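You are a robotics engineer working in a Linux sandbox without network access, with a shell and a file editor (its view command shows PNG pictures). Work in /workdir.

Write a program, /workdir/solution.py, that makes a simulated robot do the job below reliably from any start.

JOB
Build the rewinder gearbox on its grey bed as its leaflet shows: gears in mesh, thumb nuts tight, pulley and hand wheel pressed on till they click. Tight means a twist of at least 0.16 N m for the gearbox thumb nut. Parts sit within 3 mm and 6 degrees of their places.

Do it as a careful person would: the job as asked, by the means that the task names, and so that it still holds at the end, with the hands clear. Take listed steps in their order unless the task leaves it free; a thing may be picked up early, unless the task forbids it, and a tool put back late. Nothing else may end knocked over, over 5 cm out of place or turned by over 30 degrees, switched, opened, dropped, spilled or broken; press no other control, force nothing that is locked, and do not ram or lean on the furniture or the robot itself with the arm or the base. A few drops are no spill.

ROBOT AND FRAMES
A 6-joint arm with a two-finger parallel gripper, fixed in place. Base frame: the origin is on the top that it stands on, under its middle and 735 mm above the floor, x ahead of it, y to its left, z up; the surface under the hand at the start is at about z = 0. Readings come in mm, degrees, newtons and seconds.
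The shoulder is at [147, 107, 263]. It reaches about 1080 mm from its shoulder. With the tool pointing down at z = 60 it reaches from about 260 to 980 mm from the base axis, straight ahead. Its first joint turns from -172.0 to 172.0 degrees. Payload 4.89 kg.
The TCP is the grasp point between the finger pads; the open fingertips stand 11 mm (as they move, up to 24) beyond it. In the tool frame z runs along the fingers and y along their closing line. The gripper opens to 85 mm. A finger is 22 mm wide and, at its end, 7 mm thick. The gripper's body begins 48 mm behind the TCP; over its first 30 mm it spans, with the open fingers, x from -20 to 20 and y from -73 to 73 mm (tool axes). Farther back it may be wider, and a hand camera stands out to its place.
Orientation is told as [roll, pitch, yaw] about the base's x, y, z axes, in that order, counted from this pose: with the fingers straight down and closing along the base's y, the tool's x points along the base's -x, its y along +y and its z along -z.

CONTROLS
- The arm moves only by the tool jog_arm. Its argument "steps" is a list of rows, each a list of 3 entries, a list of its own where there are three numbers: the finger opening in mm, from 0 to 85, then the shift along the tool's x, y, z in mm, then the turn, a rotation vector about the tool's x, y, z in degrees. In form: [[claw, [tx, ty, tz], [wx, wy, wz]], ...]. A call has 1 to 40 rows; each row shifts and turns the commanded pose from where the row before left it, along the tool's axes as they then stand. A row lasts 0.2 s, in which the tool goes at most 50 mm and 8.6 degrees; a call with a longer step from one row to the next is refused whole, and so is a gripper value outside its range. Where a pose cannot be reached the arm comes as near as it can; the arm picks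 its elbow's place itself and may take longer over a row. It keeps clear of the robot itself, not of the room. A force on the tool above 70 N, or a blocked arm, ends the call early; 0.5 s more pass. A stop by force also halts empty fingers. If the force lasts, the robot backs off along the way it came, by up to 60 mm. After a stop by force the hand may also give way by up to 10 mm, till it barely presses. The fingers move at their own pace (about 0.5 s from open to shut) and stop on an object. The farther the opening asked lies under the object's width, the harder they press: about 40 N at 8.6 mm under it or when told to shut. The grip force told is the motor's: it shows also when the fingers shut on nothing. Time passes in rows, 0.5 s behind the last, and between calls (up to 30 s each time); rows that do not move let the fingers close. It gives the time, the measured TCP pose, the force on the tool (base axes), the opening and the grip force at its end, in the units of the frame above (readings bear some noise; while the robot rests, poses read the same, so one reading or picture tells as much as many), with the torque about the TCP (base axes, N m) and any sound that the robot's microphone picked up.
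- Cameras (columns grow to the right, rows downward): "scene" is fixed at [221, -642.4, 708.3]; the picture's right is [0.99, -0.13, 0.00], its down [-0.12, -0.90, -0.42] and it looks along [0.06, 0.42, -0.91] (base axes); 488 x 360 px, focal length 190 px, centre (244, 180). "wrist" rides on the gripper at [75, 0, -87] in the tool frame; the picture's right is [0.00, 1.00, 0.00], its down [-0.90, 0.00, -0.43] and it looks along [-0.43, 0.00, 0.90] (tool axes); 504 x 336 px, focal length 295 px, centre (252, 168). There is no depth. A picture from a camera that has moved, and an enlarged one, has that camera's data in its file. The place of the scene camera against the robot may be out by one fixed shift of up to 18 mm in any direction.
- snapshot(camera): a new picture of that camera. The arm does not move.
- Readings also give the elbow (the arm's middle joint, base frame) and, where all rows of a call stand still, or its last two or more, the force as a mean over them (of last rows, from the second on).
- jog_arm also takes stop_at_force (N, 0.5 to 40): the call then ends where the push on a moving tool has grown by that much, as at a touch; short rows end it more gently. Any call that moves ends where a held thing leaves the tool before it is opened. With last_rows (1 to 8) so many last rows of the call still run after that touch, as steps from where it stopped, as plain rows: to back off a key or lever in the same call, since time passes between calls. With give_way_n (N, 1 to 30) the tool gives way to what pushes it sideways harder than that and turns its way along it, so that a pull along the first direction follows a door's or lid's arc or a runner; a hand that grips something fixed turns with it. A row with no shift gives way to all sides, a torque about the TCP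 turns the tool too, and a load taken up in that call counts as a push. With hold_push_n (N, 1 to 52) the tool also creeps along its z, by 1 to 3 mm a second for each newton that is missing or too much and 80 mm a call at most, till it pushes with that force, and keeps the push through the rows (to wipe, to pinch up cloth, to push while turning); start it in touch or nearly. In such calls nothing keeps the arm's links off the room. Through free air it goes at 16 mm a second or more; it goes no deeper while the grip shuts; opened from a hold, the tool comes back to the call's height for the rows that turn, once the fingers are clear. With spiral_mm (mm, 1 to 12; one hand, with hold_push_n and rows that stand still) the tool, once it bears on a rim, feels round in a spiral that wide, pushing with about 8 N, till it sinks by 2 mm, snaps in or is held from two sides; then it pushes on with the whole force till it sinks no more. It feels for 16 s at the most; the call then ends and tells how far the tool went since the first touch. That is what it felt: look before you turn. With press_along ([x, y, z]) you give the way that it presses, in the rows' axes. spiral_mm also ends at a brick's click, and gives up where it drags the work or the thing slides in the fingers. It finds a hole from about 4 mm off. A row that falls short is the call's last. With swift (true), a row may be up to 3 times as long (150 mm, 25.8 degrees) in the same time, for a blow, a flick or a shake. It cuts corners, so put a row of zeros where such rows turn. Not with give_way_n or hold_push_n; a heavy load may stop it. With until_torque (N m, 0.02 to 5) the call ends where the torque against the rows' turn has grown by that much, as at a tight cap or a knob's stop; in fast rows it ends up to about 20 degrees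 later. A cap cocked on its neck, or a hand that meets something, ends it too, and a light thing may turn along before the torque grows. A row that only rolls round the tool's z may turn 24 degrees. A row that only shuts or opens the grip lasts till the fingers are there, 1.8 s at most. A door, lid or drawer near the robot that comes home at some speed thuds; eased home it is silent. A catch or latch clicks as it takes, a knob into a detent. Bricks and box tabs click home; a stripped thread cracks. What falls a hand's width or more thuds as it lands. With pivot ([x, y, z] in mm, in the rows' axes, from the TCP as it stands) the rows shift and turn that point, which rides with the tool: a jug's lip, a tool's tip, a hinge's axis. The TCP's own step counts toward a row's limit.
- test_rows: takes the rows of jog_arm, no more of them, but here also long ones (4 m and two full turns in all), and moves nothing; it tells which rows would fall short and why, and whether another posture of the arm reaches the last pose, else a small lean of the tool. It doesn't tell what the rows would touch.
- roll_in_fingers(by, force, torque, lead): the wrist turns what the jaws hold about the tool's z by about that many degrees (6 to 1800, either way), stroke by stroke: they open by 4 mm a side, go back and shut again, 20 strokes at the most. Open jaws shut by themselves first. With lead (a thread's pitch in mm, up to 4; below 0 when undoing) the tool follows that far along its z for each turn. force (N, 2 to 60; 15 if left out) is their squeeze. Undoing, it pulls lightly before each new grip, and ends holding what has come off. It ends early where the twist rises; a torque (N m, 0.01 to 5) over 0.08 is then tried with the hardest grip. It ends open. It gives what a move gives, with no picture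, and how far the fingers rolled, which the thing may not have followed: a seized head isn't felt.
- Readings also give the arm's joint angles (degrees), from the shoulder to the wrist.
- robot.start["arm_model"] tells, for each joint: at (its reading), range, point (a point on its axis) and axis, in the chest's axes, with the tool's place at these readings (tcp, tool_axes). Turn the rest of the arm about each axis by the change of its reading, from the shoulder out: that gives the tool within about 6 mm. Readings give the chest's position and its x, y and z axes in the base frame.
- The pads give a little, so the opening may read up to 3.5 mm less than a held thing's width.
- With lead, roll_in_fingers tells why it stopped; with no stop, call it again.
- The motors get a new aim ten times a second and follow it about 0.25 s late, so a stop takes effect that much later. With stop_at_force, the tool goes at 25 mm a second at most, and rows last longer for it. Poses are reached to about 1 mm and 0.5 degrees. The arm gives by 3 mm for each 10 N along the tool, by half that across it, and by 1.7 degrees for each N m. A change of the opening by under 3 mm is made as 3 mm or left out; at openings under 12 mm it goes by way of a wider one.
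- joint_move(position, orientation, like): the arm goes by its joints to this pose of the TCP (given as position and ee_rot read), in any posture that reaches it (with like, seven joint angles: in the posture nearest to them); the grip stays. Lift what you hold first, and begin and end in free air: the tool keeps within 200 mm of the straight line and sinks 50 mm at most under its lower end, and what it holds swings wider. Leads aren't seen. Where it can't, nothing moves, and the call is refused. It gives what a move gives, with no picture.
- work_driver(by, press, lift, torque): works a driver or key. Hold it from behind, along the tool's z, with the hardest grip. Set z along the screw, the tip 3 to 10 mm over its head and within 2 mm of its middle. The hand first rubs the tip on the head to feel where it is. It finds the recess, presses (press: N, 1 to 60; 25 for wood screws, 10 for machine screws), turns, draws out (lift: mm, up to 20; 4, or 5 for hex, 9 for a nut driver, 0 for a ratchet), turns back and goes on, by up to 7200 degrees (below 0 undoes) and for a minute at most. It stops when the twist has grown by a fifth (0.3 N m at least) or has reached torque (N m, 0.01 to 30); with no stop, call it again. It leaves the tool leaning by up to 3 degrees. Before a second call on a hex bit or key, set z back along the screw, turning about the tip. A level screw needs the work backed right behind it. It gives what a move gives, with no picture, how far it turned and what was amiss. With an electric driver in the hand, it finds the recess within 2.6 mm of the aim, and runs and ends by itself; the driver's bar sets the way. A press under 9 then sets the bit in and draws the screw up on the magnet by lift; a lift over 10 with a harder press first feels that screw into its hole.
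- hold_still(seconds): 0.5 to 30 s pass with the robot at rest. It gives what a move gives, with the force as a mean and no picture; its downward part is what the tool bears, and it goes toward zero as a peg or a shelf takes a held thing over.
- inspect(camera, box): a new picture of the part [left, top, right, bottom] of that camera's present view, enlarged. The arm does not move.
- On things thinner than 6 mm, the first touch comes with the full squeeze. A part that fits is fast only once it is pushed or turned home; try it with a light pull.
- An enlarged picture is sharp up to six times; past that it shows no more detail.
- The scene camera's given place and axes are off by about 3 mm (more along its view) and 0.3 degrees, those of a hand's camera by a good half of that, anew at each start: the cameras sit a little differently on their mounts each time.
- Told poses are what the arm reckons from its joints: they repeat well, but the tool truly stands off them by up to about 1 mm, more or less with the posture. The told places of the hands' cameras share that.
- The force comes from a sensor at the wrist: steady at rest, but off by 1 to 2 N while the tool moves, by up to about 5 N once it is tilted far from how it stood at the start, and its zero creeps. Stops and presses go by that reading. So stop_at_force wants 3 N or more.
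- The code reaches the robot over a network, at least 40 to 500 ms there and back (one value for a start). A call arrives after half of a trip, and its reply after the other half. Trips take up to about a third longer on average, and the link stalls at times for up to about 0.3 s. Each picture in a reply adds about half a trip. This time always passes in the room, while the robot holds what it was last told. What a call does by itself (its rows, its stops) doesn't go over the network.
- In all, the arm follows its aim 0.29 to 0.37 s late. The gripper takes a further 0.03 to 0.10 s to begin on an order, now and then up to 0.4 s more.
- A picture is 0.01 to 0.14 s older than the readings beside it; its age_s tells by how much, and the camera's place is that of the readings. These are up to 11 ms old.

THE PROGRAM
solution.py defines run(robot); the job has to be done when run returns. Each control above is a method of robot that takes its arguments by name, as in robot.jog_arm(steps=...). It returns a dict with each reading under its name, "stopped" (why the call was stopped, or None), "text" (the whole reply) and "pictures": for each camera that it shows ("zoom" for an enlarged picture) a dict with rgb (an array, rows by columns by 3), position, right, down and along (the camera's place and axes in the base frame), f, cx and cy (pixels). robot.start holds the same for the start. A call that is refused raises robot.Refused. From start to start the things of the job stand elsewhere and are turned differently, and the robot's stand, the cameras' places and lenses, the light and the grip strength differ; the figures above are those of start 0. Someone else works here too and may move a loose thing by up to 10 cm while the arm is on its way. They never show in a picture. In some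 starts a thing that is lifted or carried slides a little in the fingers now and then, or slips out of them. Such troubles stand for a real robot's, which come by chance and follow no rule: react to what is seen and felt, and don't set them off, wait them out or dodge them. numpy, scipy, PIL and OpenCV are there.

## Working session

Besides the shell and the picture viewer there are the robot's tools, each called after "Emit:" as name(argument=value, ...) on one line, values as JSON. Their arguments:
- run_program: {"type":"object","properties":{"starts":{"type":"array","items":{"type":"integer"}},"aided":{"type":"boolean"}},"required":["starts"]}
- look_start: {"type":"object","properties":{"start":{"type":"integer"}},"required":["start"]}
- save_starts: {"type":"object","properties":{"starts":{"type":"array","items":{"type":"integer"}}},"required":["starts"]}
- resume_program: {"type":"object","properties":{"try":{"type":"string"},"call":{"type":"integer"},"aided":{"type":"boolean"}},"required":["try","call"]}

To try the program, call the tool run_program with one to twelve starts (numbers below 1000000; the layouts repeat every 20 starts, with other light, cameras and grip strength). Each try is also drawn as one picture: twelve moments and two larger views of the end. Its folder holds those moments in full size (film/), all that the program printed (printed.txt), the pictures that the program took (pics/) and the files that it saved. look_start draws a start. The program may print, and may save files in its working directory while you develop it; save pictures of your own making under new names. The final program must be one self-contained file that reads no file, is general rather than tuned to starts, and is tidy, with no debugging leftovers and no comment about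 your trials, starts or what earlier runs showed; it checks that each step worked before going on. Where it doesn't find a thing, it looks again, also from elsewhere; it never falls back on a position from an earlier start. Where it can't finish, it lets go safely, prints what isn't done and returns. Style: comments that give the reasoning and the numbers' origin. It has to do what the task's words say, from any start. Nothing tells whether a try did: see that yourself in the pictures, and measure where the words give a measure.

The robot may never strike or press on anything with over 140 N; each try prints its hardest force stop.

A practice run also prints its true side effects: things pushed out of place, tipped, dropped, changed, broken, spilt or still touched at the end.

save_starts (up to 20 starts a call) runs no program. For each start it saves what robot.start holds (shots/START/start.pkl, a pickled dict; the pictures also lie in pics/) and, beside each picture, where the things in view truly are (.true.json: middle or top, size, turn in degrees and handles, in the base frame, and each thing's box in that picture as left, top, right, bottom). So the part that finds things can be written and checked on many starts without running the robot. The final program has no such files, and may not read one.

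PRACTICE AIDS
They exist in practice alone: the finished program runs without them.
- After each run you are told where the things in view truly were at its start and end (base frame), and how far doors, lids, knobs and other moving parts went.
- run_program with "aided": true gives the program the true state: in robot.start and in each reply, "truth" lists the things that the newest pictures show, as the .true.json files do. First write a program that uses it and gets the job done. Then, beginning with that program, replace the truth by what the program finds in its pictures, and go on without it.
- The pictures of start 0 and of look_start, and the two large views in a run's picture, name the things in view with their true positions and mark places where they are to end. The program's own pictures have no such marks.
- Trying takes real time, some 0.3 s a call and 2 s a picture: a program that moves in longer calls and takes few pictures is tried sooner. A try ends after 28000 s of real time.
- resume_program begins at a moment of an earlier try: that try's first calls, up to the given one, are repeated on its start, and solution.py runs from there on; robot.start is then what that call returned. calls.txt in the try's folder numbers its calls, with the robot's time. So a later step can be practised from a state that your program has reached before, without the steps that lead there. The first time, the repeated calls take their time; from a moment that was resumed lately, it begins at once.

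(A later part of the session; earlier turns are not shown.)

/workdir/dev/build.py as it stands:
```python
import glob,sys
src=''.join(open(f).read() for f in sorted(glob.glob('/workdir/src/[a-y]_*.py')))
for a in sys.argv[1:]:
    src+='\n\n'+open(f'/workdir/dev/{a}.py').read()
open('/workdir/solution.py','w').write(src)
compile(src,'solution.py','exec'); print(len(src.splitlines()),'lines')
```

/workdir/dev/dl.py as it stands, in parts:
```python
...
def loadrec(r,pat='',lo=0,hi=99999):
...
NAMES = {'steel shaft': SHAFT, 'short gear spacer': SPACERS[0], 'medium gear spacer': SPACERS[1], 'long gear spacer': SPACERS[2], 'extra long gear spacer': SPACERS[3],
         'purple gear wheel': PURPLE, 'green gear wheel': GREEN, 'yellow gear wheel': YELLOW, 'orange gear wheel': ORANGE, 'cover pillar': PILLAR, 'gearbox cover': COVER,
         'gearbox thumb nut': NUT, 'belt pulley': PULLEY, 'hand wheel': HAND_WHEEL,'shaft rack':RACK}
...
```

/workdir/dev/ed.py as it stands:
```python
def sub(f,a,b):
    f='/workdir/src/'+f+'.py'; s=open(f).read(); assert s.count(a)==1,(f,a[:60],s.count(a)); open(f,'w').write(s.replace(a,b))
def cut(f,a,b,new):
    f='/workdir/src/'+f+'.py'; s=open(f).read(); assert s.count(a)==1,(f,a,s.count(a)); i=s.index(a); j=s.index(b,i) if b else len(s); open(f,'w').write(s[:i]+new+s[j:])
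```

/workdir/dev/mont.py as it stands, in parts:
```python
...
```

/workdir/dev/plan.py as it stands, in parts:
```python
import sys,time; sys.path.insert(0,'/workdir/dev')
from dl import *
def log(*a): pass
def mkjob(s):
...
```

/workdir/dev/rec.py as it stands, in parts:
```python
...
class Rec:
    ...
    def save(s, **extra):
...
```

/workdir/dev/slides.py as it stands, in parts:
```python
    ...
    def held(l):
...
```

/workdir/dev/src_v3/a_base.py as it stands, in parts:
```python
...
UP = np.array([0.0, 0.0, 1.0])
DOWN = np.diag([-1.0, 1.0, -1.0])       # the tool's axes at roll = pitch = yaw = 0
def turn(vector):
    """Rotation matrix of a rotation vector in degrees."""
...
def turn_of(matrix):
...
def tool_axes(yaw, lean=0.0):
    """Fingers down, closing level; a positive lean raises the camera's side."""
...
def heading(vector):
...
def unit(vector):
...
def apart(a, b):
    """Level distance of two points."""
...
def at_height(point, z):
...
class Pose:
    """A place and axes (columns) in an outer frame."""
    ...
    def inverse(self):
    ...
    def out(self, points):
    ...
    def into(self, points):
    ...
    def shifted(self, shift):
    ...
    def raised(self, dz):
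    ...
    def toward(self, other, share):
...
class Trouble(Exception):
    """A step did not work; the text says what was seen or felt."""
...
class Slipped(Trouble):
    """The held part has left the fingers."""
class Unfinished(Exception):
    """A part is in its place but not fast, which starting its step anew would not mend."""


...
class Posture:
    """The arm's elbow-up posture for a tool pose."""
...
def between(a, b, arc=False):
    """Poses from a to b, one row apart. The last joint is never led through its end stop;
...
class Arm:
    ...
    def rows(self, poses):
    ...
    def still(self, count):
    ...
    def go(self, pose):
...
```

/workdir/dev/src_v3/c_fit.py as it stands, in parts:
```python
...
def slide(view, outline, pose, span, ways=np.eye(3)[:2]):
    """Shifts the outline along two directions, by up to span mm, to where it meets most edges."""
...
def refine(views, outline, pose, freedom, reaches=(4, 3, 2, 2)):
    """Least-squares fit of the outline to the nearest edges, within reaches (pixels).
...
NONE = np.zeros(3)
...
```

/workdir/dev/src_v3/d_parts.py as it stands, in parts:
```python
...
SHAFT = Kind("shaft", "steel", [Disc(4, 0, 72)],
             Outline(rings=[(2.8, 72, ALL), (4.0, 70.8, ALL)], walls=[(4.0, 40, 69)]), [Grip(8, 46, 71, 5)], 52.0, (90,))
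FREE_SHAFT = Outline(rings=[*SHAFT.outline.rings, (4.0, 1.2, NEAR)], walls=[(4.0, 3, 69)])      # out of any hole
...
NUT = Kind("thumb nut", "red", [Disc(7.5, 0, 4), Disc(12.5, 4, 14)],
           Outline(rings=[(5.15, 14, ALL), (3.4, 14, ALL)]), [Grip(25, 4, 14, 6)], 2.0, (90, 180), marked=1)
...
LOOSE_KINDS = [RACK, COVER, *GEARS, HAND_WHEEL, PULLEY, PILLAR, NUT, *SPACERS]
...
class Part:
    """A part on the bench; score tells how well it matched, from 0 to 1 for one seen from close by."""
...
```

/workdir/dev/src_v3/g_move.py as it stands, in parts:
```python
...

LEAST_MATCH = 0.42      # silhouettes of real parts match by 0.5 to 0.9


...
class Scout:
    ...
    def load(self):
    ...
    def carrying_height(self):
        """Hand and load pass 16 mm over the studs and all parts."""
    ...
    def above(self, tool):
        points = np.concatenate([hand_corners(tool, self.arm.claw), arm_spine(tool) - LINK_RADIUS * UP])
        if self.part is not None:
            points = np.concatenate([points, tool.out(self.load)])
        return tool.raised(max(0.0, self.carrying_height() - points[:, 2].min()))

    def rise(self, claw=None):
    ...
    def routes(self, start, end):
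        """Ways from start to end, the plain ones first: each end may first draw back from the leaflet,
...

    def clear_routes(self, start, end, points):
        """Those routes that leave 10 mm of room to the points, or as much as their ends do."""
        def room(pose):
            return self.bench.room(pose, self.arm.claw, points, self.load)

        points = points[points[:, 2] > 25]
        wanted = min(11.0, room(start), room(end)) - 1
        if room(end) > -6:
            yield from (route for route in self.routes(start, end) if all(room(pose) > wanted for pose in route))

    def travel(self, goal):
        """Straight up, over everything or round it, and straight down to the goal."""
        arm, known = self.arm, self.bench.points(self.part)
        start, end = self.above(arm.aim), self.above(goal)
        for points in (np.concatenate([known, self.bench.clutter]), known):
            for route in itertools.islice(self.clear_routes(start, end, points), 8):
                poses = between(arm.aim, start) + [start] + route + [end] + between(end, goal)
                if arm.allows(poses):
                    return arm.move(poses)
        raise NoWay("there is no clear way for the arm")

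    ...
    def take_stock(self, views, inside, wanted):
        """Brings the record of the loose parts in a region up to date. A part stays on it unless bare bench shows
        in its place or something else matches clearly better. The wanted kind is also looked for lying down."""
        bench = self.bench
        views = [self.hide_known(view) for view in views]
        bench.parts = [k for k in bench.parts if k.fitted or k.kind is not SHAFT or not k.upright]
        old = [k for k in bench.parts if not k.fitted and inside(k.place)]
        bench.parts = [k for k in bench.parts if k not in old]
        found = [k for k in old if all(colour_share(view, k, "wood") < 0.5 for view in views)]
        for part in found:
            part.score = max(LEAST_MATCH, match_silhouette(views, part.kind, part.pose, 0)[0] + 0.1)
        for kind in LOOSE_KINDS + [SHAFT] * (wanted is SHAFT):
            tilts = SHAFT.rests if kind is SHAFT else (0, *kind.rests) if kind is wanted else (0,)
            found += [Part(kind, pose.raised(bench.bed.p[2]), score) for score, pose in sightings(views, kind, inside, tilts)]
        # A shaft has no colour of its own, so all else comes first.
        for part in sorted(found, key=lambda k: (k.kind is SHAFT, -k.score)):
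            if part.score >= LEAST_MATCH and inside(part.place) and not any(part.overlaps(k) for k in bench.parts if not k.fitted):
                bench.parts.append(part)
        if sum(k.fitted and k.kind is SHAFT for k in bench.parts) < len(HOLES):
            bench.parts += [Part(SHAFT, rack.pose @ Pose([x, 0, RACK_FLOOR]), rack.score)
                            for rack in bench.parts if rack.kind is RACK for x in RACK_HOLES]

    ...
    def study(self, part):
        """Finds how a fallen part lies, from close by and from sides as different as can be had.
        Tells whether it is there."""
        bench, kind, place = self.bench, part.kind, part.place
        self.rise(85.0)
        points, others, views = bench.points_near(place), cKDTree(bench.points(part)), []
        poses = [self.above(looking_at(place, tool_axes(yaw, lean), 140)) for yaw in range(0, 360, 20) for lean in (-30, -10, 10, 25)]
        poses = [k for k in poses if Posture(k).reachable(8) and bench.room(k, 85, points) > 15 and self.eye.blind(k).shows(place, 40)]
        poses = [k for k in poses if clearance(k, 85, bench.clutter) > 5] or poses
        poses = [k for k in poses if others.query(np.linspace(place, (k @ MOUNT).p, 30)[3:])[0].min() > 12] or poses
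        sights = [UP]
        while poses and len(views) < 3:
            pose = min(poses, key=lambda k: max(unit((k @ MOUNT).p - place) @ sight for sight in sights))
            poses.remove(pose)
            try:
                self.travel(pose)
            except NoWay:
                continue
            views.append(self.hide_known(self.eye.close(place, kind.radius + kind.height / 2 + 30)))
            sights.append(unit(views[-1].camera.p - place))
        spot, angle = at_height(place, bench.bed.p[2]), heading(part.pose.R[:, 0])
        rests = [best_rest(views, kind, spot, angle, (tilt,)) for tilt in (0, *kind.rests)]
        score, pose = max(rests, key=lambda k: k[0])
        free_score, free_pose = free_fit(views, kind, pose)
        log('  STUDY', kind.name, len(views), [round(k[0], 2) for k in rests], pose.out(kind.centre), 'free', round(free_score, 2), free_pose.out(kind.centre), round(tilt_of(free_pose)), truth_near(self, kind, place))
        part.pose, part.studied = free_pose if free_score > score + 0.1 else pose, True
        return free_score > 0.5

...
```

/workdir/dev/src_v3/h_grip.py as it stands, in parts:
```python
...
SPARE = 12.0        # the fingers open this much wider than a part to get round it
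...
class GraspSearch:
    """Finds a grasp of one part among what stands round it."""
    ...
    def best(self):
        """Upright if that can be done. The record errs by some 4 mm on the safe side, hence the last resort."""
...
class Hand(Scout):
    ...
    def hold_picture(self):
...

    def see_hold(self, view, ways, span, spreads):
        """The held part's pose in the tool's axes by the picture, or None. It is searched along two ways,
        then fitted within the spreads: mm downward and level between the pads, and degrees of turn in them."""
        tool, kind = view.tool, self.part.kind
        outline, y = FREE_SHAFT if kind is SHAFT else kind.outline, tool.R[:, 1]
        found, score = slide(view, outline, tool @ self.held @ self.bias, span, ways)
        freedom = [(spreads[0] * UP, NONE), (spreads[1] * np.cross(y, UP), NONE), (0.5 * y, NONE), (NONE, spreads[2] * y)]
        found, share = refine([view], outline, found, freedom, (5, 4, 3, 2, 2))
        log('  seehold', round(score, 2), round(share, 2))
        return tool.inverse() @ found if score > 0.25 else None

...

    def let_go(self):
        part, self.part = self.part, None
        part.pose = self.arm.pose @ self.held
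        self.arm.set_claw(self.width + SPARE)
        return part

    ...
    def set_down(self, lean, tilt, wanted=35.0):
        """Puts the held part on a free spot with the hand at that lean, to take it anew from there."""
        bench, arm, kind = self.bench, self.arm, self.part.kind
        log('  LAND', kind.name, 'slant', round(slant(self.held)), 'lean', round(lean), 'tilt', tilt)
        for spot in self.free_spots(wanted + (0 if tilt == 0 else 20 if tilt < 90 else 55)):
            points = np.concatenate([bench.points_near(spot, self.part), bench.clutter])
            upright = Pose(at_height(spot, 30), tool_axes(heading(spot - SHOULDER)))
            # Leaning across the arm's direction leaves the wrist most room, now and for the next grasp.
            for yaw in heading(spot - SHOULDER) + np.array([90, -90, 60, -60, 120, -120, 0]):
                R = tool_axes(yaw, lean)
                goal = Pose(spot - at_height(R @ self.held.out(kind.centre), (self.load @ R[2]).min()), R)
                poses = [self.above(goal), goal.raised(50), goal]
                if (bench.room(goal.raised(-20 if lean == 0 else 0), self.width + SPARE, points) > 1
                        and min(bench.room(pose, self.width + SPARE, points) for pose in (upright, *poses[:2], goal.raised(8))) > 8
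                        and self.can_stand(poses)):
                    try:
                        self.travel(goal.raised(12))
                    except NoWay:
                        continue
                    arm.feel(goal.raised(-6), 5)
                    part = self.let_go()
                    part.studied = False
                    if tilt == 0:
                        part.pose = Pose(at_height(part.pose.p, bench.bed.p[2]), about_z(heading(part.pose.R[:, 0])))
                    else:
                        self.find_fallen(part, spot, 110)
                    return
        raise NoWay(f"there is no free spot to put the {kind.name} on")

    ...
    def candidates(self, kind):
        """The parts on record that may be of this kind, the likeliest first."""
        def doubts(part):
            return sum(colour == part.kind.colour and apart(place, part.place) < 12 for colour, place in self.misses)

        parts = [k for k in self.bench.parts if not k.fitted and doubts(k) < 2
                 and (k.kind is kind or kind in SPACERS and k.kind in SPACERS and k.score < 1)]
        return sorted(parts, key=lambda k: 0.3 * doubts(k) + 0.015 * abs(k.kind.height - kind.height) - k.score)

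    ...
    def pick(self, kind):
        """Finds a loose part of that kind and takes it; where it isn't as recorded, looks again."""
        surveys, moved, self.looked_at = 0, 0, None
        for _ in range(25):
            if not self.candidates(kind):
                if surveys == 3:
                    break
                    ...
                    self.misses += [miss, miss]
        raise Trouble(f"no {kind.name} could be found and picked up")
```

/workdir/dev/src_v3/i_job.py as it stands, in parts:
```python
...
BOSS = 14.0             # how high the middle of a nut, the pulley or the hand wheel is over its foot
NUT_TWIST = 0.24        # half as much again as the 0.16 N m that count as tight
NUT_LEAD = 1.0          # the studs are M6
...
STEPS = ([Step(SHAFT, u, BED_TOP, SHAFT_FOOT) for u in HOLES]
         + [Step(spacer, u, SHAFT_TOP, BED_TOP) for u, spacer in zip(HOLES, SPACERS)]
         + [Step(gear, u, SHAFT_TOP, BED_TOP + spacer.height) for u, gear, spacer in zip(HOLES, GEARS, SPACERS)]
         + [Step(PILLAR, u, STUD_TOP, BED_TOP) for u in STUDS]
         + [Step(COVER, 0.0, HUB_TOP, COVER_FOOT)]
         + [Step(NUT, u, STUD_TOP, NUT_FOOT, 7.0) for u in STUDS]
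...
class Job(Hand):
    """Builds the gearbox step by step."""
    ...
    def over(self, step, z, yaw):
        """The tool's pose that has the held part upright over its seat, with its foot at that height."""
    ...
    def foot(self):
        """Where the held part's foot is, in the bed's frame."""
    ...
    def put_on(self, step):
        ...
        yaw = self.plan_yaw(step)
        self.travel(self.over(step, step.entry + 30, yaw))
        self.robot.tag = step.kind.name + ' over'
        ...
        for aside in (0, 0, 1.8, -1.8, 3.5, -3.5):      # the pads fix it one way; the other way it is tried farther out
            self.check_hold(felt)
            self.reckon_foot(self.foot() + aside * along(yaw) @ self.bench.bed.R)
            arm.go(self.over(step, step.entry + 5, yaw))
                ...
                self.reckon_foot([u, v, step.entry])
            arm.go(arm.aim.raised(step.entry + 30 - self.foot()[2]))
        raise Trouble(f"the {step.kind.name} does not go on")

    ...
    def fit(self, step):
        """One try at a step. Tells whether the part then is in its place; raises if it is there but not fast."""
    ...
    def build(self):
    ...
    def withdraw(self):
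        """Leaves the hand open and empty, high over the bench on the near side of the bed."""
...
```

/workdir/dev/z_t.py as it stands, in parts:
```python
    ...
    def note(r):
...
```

View /workdir/view/a.png

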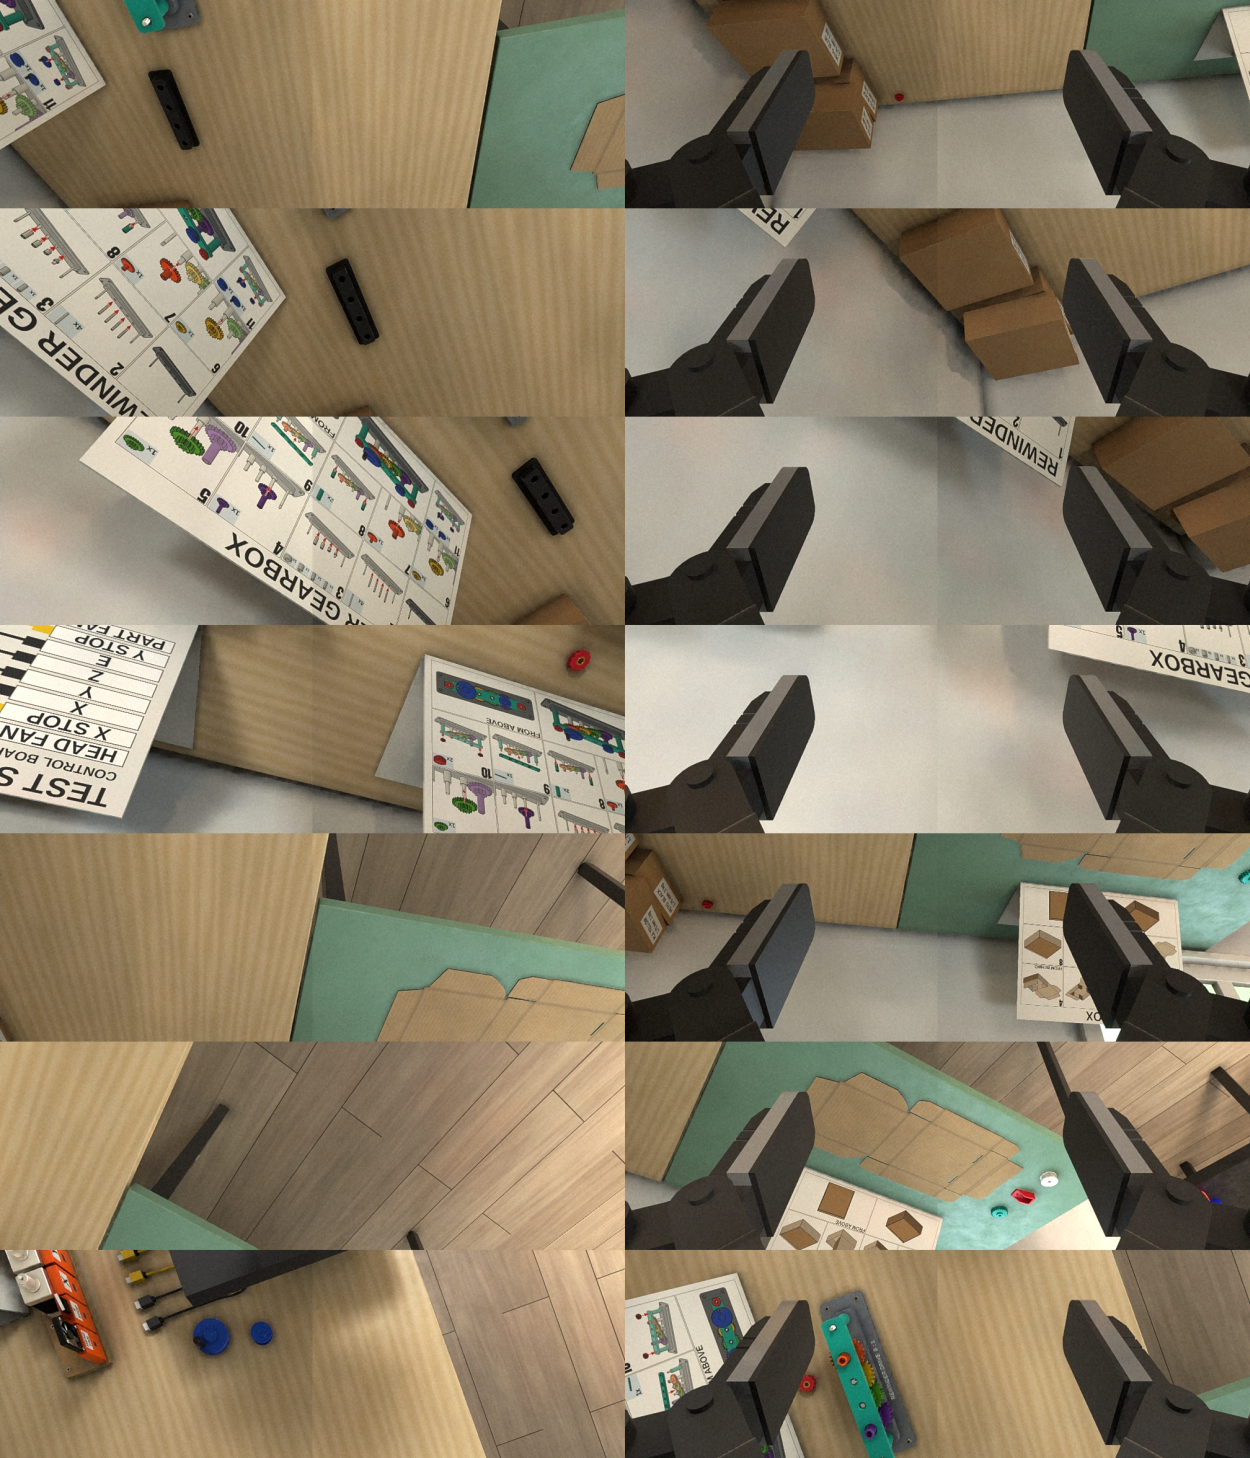

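```bash
cd /workdir
cat > /tmp/e.py <<'E'
import sys; sys.path.insert(0,'/workdir/dev')
from ed import *
# --- routes
cut('g_move','    def clear_routes(self','    def travel(self','''    def searched_routes(self, start, end, clear):
        """Ways found by growing a tree of random clear steps from each end, till their newest tips can be joined."""
        dice, trees = np.random.default_rng(0), ([[start]], [[end]])
        for count in range(1500):
            tree, other = trees[count % 2], trees[1 - count % 2]
            way = tree[-1 - int(len(tree) * dice.random() ** 3)]
            base = way[-1].toward(between(way[-1], other[-1][-1])[0], dice.random())
            step = between(way[-1], self.above(Pose(base.p + dice.normal(0, 20, 3), turn(dice.normal(0, 4, 3)) @ base.R)))
            if all(map(clear, step)):
                tree.append(way + step)
                link = between(trees[0][-1][-1], trees[1][-1][-1])
                if all(map(clear, link)):
                    yield trees[0][-1] + link + trees[1][-1][::-1]

    def clear_routes(self, start, end, points, search):
        """Routes that leave 10 mm of room to the points, or as much as their ends do."""
        def room(pose):
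            return self.bench.room(pose, self.arm.claw, points, self.load)

        points = points[points[:, 2] > 25]
        wanted = min(11.0, room(start), room(end)) - 1
        if room(end) > -6:
            yield from (route for route in self.routes(start, end) if all(room(pose) > wanted for pose in route))
            if search:
                yield from self.searched_routes(start, end, lambda pose: room(pose) > wanted)

''')
sub('g_move','self.clear_routes(start, end, points), 8)','self.clear_routes(start, end, points, points is known), 8)')
# --- identification
sub('g_move','''LEAST_MATCH = 0.42      # silhouettes of real parts match by 0.5 to 0.9
''','''LEAST_MATCH = 0.42      # in overviews the silhouettes of real parts match by 0.5 to 0.9
SURE_MATCH = 0.63       # from close by they reach 0.67; plugs and the like stay under 0.6
''')
sub('g_move',"return free_score > 0.5","return free_score > (0.5 if kind is SHAFT else SURE_MATCH)      # steel mirrors the bench")
sub('g_move',"tilts = SHAFT.rests if kind is SHAFT else (0, *kind.rests) if kind is wanted else (0,)","tilts = (0, *kind.rests) if kind is wanted else (0,)")
sub('g_move',"for kind in LOOSE_KINDS + [SHAFT] * (wanted is SHAFT):","for kind in LOOSE_KINDS + [SHAFT] * (wanted is SHAFT and SHAFT in self.fallen):")
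sub('h_grip',"key=lambda k: 0.3 * doubts(k) + 0.015 * abs(k.kind.height - kind.height) - k.score)",
 "key=lambda k: 0.3 * doubts(k) + 0.015 * abs(k.kind.height - kind.height) - k.score + 0.3 * (k.score < SURE_MATCH))")
sub('h_grip','''        raise Trouble(f"no {kind.name} could be found and picked up")''','''        raise Unfinished(f"no {kind.name} could be found and picked up")''')
sub('a_base','''    """A part is in its place but not fast, which starting its step anew would not mend."""''','''    """A step has failed in a way that starting it anew would not mend."""''')
# --- hold
cut('h_grip','    def see_hold(self','    def let_go(self','''    def see_hold(self, view, lifts, way, spreads):
        """The held part's pose in the tool's axes by the picture, or None. It is searched from each of the lifts,
        4 mm along the way, then fitted within the spreads: mm upward and level between the pads, degrees of turn in them."""
        tool, kind = view.tool, self.part.kind
        outline, y = FREE_SHAFT if kind is SHAFT else kind.outline, tool.R[:, 1]
        expected = tool @ self.held @ self.bias
        found, score = max((slide(view, outline, expected.raised(lift), 4, np.array([way, y])) for lift in lifts),
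                           key=lambda k: k[1] - 0.003 * np.linalg.norm(k[0].p - expected.p))
        freedom = [(spreads[0] * UP, NONE), (spreads[1] * np.cross(y, UP), NONE), (0.5 * y, NONE), (NONE, spreads[2] * y)]
        found, _ = refine([view], outline, found, freedom, (5, 4, 3, 2, 2))
        log('  seehold', round(score, 2), round(_, 2), round(slide(view, outline, found, 0.3)[1], 2))
        return tool.inverse() @ found if slide(view, outline, found, 0.3)[1] > 0.3 else None

    def note_hold(self):
        """The pads centre a part and square it up. What the picture then makes of its pose is the fit's own error."""
        axis, y = self.held.R[:, 2], self.arm.pose.R[:, 1]
        self.held = Pose(self.held.p * [1, 0, 1], turn(np.degrees(np.cross(axis, unit(axis * [1, 0, 1])))) @ self.held.R)
        self.bias = Pose(NONE)
        seen = self.see_hold(self.hold_picture(), [0], np.cross(y, UP), (2, 2, 1))
        if seen is not None and np.linalg.norm(seen.p - self.held.p) < 2.5:
            self.bias = self.held.inverse() @ seen

    def check_hold(self, felt):
        """A part may have slid in the fingers, most likely up or down, unless its height was just felt.
        Two pictures, 14 mm over each other, keep the edges of the background out of the fit.
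        Tells whether the part is seen, and no higher than lets it reach its seat before the fingertips touch."""
        arm, first = self.arm, self.hold_picture()
        arm.go(arm.aim.raised(-14))
        view, y = self.hold_picture(), arm.pose.R[:, 1]
        if arm.gap < self.width - 4.5:
            raise Slipped("it is no longer in the fingers")
        view.twin = first
        if felt:
            seen = self.see_hold(view, [0], np.cross(y, UP), (0.5, 3, 3))
        else:
            seen = self.see_hold(view, range(-18, 13, 6), UP, (3, 1.5, 2))
        if seen is None:
            return False
        self.robot.note('hold', self.part.kind.name, self.held, self.bias)
        before, self.held = self.held, seen @ self.bias.inverse()
        log('  hold', self.held.p - before.p, turn_of(self.held.R @ before.R.T)[1].round(1), 'bias', self.bias.p)
        return (self.held.p - before.p) @ arm.pose.R[2] < 3

''')
sub('h_grip',"""                        self.travel(goal.raised(12))""","""                        self.travel(goal.raised(25))""")
sub('h_grip',"""                    part.studied = False
                    if tilt == 0:""","""                    part.studied = False
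                    if kind is SHAFT:
                        self.fallen.add(kind)
                    if tilt == 0:""")
sub('i_job',"self.travel(self.over(step, step.entry + 30, yaw))","self.travel(self.over(step, step.entry + HOVER, yaw))")
sub('i_job',"arm.go(arm.aim.raised(step.entry + 30 - self.foot()[2]))","arm.go(arm.aim.raised(step.entry + HOVER - self.foot()[2]))")
sub('i_job',"""            self.check_hold(felt)
""","""            if not self.check_hold(felt) and step.kind is not SHAFT:       # a shaft is better tried than put down
                raise Trouble(f"the {step.kind.name} has shifted in the fingers")
""")
sub('i_job',"""NUT_TWIST =""","""HOVER = 36.0            # the hold is checked from here; a part can hang 22 mm lower and still be held
NUT_TWIST =""")
E
python /tmp/e.py; cat > /tmp/t.py <<'E'
import sys; sys.path.insert(0,'/workdir/dev')
from plan import *
for s,xy in ((15,[748,-577]),(0,None)):
    j=mkjob(s); B=j.bench
    part=[k for k in B.parts if apart(k.place,xy)<10][0] if xy else max((k for k in B.parts if k.kind is NUT and k.score>0.6),key=lambda k:B.bed.into(k.place)[1])
    gs=GraspSearch(B,part,j.carrying_height(),j.can_stand); g=gs.best(); j.arm.claw=g.width+SPARE
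    end=j.above(g.way[-1]); start=Pose(at_height(B.bed.p,140),tool_axes(heading(B.bed.p)))
    t=time.time(); r=next(j.clear_routes(start,end,B.points(),True),None); print(time.time()-t, r and len(r))
    if s==15:
        for k in r[::3]: print(k.p.round(),Rotation.from_matrix(k.R@DOWN.T).as_euler('xyz',degrees=True).round(),round(B.room(k,27,B.points()),1),round(Posture(k).sideways))
E
python /tmp/t.py
```

```text
1.2450549602508545 31
[ 565. -305.  140.] [  0.   0. -28.] 30.0 0
[ 601. -284.  153.] [ 10.   6. -22.] 30.0 8
[ 605. -305.  146.] [ 10.  -0. -16.] 30.0 8
[ 639. -334.  144.] [ 4.  7. -3.] 30.0 -1
[ 673. -362.  143.] [-3. 14.  9.] 30.0 -12
[ 708. -391.  141.] [-9. 21. 21.] 30.0 -22
[ 742. -419.  140.] [-17.  27.  31.] 30.0 -31
[ 776. -448.  138.] [-25.  33.  41.] 30.0 -37
[ 788. -473.  138.] [-21.  40.  48.] 30.0 -41
[ 791. -506.  165.] [-2. 42. 57.] 30.0 -42
[ 773. -572.  159.] [ 1. 52. 63.] 14.2 -52
0.005884647369384766 5
```

```bash
cd /workdir; cat > /tmp/e.py <<'E'
import sys; sys.path.insert(0,'/workdir/dev')
from ed import *
sub('h_grip',"""                    if kind is SHAFT:
                        self.fallen.add(kind)
""","")
sub('i_job',"""        if self.part is not None:
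            try:
                self.set_down(""","""        if self.part is not None:
            self.fallen.add(self.part.kind)
            try:
                self.set_down(""")
E
python /tmp/e.py; cat > dev/holdtest.py <<'E'
import sys; sys.path.insert(0,'/workdir/dev')
from dl import *
last=[]
def log(*a): last[:]=a
KN={k.name:k for k in NAMES.values()}
def test(j,V,n,kind,held,bias,shift=NONE):
    v=V[n]; v.twin=V[n-2]; j.part=Part(KN[kind],Pose(NONE)); j.held=Pose(*held).shifted(v.tool.R.T@shift); j.bias=Pose(*bias)
    seen=j.see_hold(v,range(-18,13,6),UP,(3,1.5,2))
    return None if seen is None else (seen@j.bias.inverse()).p-held[0]
for r in sys.argv[1:]:
    d=loadrec(r,'over'); V={v.n:v for v in d['views']}; j=Job.__new__(Job); out=[]
    for n,_,kind,held,bias in d['notes']:
        if n in V and n-2 in V:
            a=test(j,V,n,kind,held,bias); s=last[3]
            errs=[test(j,V,n,kind,held,bias,np.array(k)) for k in ([0,0,15.],[0,0,8.],[0,0,-7.])]
            bad=[None if e is None else e.round(1) for e in errs if e is None or a is None or np.linalg.norm(e-a)>0.8]
            out.append(f"{kind[:5]} {s}"+('' if a is not None and np.linalg.norm(a)<1.2 else f' !{a}')+(f' ?{bad}' if bad else ''))
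    print(r,'; '.join(out))
    if r=='028_start9':
        N={k[2]:k for k in d['notes'][::-1]}; k=[k for k in d['notes'] if k[0]==136][0]
        for n in (112,118): print(n,test(j,V,n,*k[2:]),last)
        print('nut',test(j,V,1181,*N['thumb nut'][2:]),last)
E
python dev/holdtest.py 028_start9 028_start1 028_start13 028_start16 028_start19
```

```text
Traceback (most recent call last):
  File "/workdir/dev/holdtest.py", line 14, in <module>
    a=test(j,V,n,kind,held,bias); s=last[3]
  File "/workdir/dev/holdtest.py", line 8, in test
    seen=j.see_hold(v,range(-18,13,6),UP,(3,1.5,2))
  File "src", line 1647, in see_hold
NameError: name 'log' is not defined
```

```bash
cd /workdir; sed -i 's/^def log(\*a): last\[:\]=a/def log(*a): last[:]=a\nimport dl; dl.log=log/' dev/holdtest.py; python dev/holdtest.py 028_start9 028_start1 028_start13 028_start16 028_start19 | sed 's/array//g; s/  */ /g'
```

```text
028_start9 shaft 0.45; shaft 0.47 ![ 0.25 0. 15.88] ?[([ -0.1, -0.3, -25. ]), ([ 0. , 0. , -23.1])]; shaft 0.42; shaft 0.43; short 0.48; mediu 0.51; long 0.44; extra 0.57; purpl 0.48 ![ 0.1 0.02 -6.35]; green 0.4; yello 0.5; orang 0.43; pilla 0.56; pilla 0.56; cover 0.62; thumb 0.62
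112 [ 0.25 0.02 14.31] [' seehold', np.float64(0.39), np.float64(0.6), np.float64(0.4)]
118 [ 0.5 -0.04 13.87] [' seehold', np.float64(0.39), np.float64(0.53), np.float64(0.39)]
nut None [' seehold', np.float64(0.19), np.float64(0.21), np.float64(0.19)]
028_start1 shaft 0.59; shaft 0.62; shaft 0.63; shaft 0.63; short 0.53; mediu 0.58; long 0.59 ?[([ -0.3, 0.1, -28.3])]; extra 0.61; purpl 0.59; green 0.75; yello 0.74; orang 0.65; pilla 0.63; pilla 0.73; cover 0.67; thumb 0.86; thumb 0.86; pulle 0.55; hand 0.59
028_start13 shaft 0.61; shaft 0.58; shaft 0.62; shaft 0.63; short 0.49; mediu 0.5; long 0.55 ?[([ -0.1, 0.1, -28.5])]; extra 0.62; purpl 0.6; green 0.74; yello 0.78; orang 0.65; pilla 0.64; pilla 0.72; cover 0.68; thumb 0.79; thumb 0.82; pulle 0.53; hand 0.56 ![-0.19 -0.01 1.41]
028_start16 shaft 0.52; shaft 0.46 ?[([ 0.3, -0.3, -30.6])]; shaft 0.48 ?[([ -0.3, -0.6, -25.4])]; shaft 0.53; short 0.6; mediu 0.64; long 0.52; extra 0.58; purpl 0.58; green 0.5; yello 0.53; orang 0.48; pilla 0.69; pilla 0.65; cover 0.73; thumb 0.72; thumb 0.68; pulle 0.59; hand 0.52
028_start19 shaft 0.54; shaft 0.51 ?[([ -0.3, 0.2, -29.8]), ([ -0.1, 0.2, -23.1])]; shaft 0.48 ?[([ 0.3, 0.2, -30.1])]; shaft 0.48; short 0.51; mediu 0.5; long 0.62; extra 0.63; purpl 0.48; green 0.67; yello 0.7; orang 0.55; pilla 0.64; pilla 0.7; cover 0.68; thumb 0.77; thumb 0.76; pulle 0.57; hand 0.57
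```

```bash
cd /workdir; sed -i 's/range(-18, 13, 6)/range(-18, 7, 6)/' src/h_grip.py dev/holdtest.py; sed -i 's/range(-18,13,6)/range(-18,7,6)/' dev/holdtest.py; python - <<'E'
import pickle,glob
for s in range(20):
    f=glob.glob(f'/workdir/shots/{s}/start.pkl')
    if f: print(s,pickle.load(open(f[0],'rb'))['position'][:2],end='; ')
E
```

```text
0 [588.4, -253.0]; 1 [621.5, 171.6]; 2 [523.0, -65.3]; 3 [237.8, -543.8]; 4 [372.0, -456.1]; 5 [639.4, 39.8]; 6 [257.0, -578.3]; 7 [521.4, -305.6]; 8 [418.2, -129.6]; 9 [286.5, -406.3]; 10 [366.9, -409.0]; 11 [541.7, -0.4]; 12 [336.5, -401.7]; 13 [277.7, -449.4]; 14 [562.8, -264.2]; 15 [487.8, -393.4]; 16 [380.0, -363.3]; 17 [473.9, -31.2]; 18 [618.9, -65.0]; 19 [387.3, 487.2]; 
```

```bash
cd /workdir; cat > dev/z_slip.py <<'E'
def run(robot):
    robot = Rec(robot); job = Job(robot); arm = job.arm
    seed = int(abs(robot.start['position'][0] * 10)) + SEED
    dice = np.random.default_rng(seed)
    which = PLAN.get(WHICH(robot.start))
    drops = {int(k): int(dice.integers(4, 30)) for k in (which if which is not None else dice.choice(len(STEPS), 5, replace=False))}
    log('DROPS', drops)
    jog = arm.jog
    def jog2(rows, **o):
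        i = len(STEPS) - len(job.todo)
        if job.part is not None and i in drops and not o and job.robot.tag[-4:] != 'over' and job.part.kind is STEPS[i].kind and getattr(job, 'final', False):
            if drops[i] < len(rows) - 1:
                k = drops.pop(i); rows = [[r[0] if n < k else min(85, job.width + 8), r[1], r[2]] for n, r in enumerate(rows[:k + 2])]
                jog(rows + [[min(85, job.width + 8), [0, 0, 0], [0, 0, 0]]] * 2); arm.claw = min(85, job.width + 8)
                raise Slipped('dev')
            drops[i] -= len(rows) - 1
        elif job.part is not None and i in drops and job.robot.tag[-4:] == 'over' and getattr(job, 'final', False):
            drops.pop(i); arm.claw = min(85, job.width + 8); jog(arm.still(3)); raise Slipped('dev')
        return jog(rows, **o)
    arm.jog = jog2
    grip = job.grip
    def grip2(part, grasp):
        job.final = False; nh = job.note_hold
        def nh2(): nh(); job.final = True
        job.note_hold = nh2
        try: return grip(part, grasp)
        finally: del job.note_hold
    job.grip = grip2
    try:
        job.build(); print('done')
    except Exception as e:
        print(repr(e)); log(traceback.format_exc())
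    try: job.withdraw()
    except Exception as e:
        print(repr(e)); log(traceback.format_exc())
    robot.save(mount=(job.eye.mount.p, job.eye.mount.R), wood=job.eye.wood, **(dict(bed=(job.bench.bed.p, job.bench.bed.R)) if job.bench else {}))
XS = [[588.4, -253.0], [621.5, 171.6], [523.0, -65.3], [237.8, -543.8], [372.0, -456.1], [639.4, 39.8], [257.0, -578.3], [521.4, -305.6], [418.2, -129.6], [286.5, -406.3],
      [366.9, -409.0], [541.7, -0.4], [336.5, -401.7], [277.7, -449.4], [562.8, -264.2], [487.8, -393.4], [380.0, -363.3], [473.9, -31.2], [618.9, -65.0], [387.3, 487.2]]
def WHICH(start): return int(np.argmin([np.linalg.norm(np.array(start['position'][:2]) - k) for k in XS]))
E
cat > dev/z_plan.py <<'E'
SEED = 0
# steps: 0-3 shafts, 4-7 spacers, 8-11 gears, 12-13 pillars, 14 cover, 15-16 nuts, 17 pulley, 18 hand wheel
PLAN = {0: [], 15: [], 2: [0, 2], 3: [1, 3], 4: [4, 5, 6, 7], 6: [4, 5, 6, 7], 7: [8, 9, 10, 11], 8: [8, 9, 10, 11], 10: [12, 13, 14, 15], 14: [14, 15, 16, 17, 18], 17: [15, 16, 17, 18], 19: [9, 12, 13, 17, 18]}
E
python dev/build.py rec z_slip z_plan
```

```text
2148 lines
```

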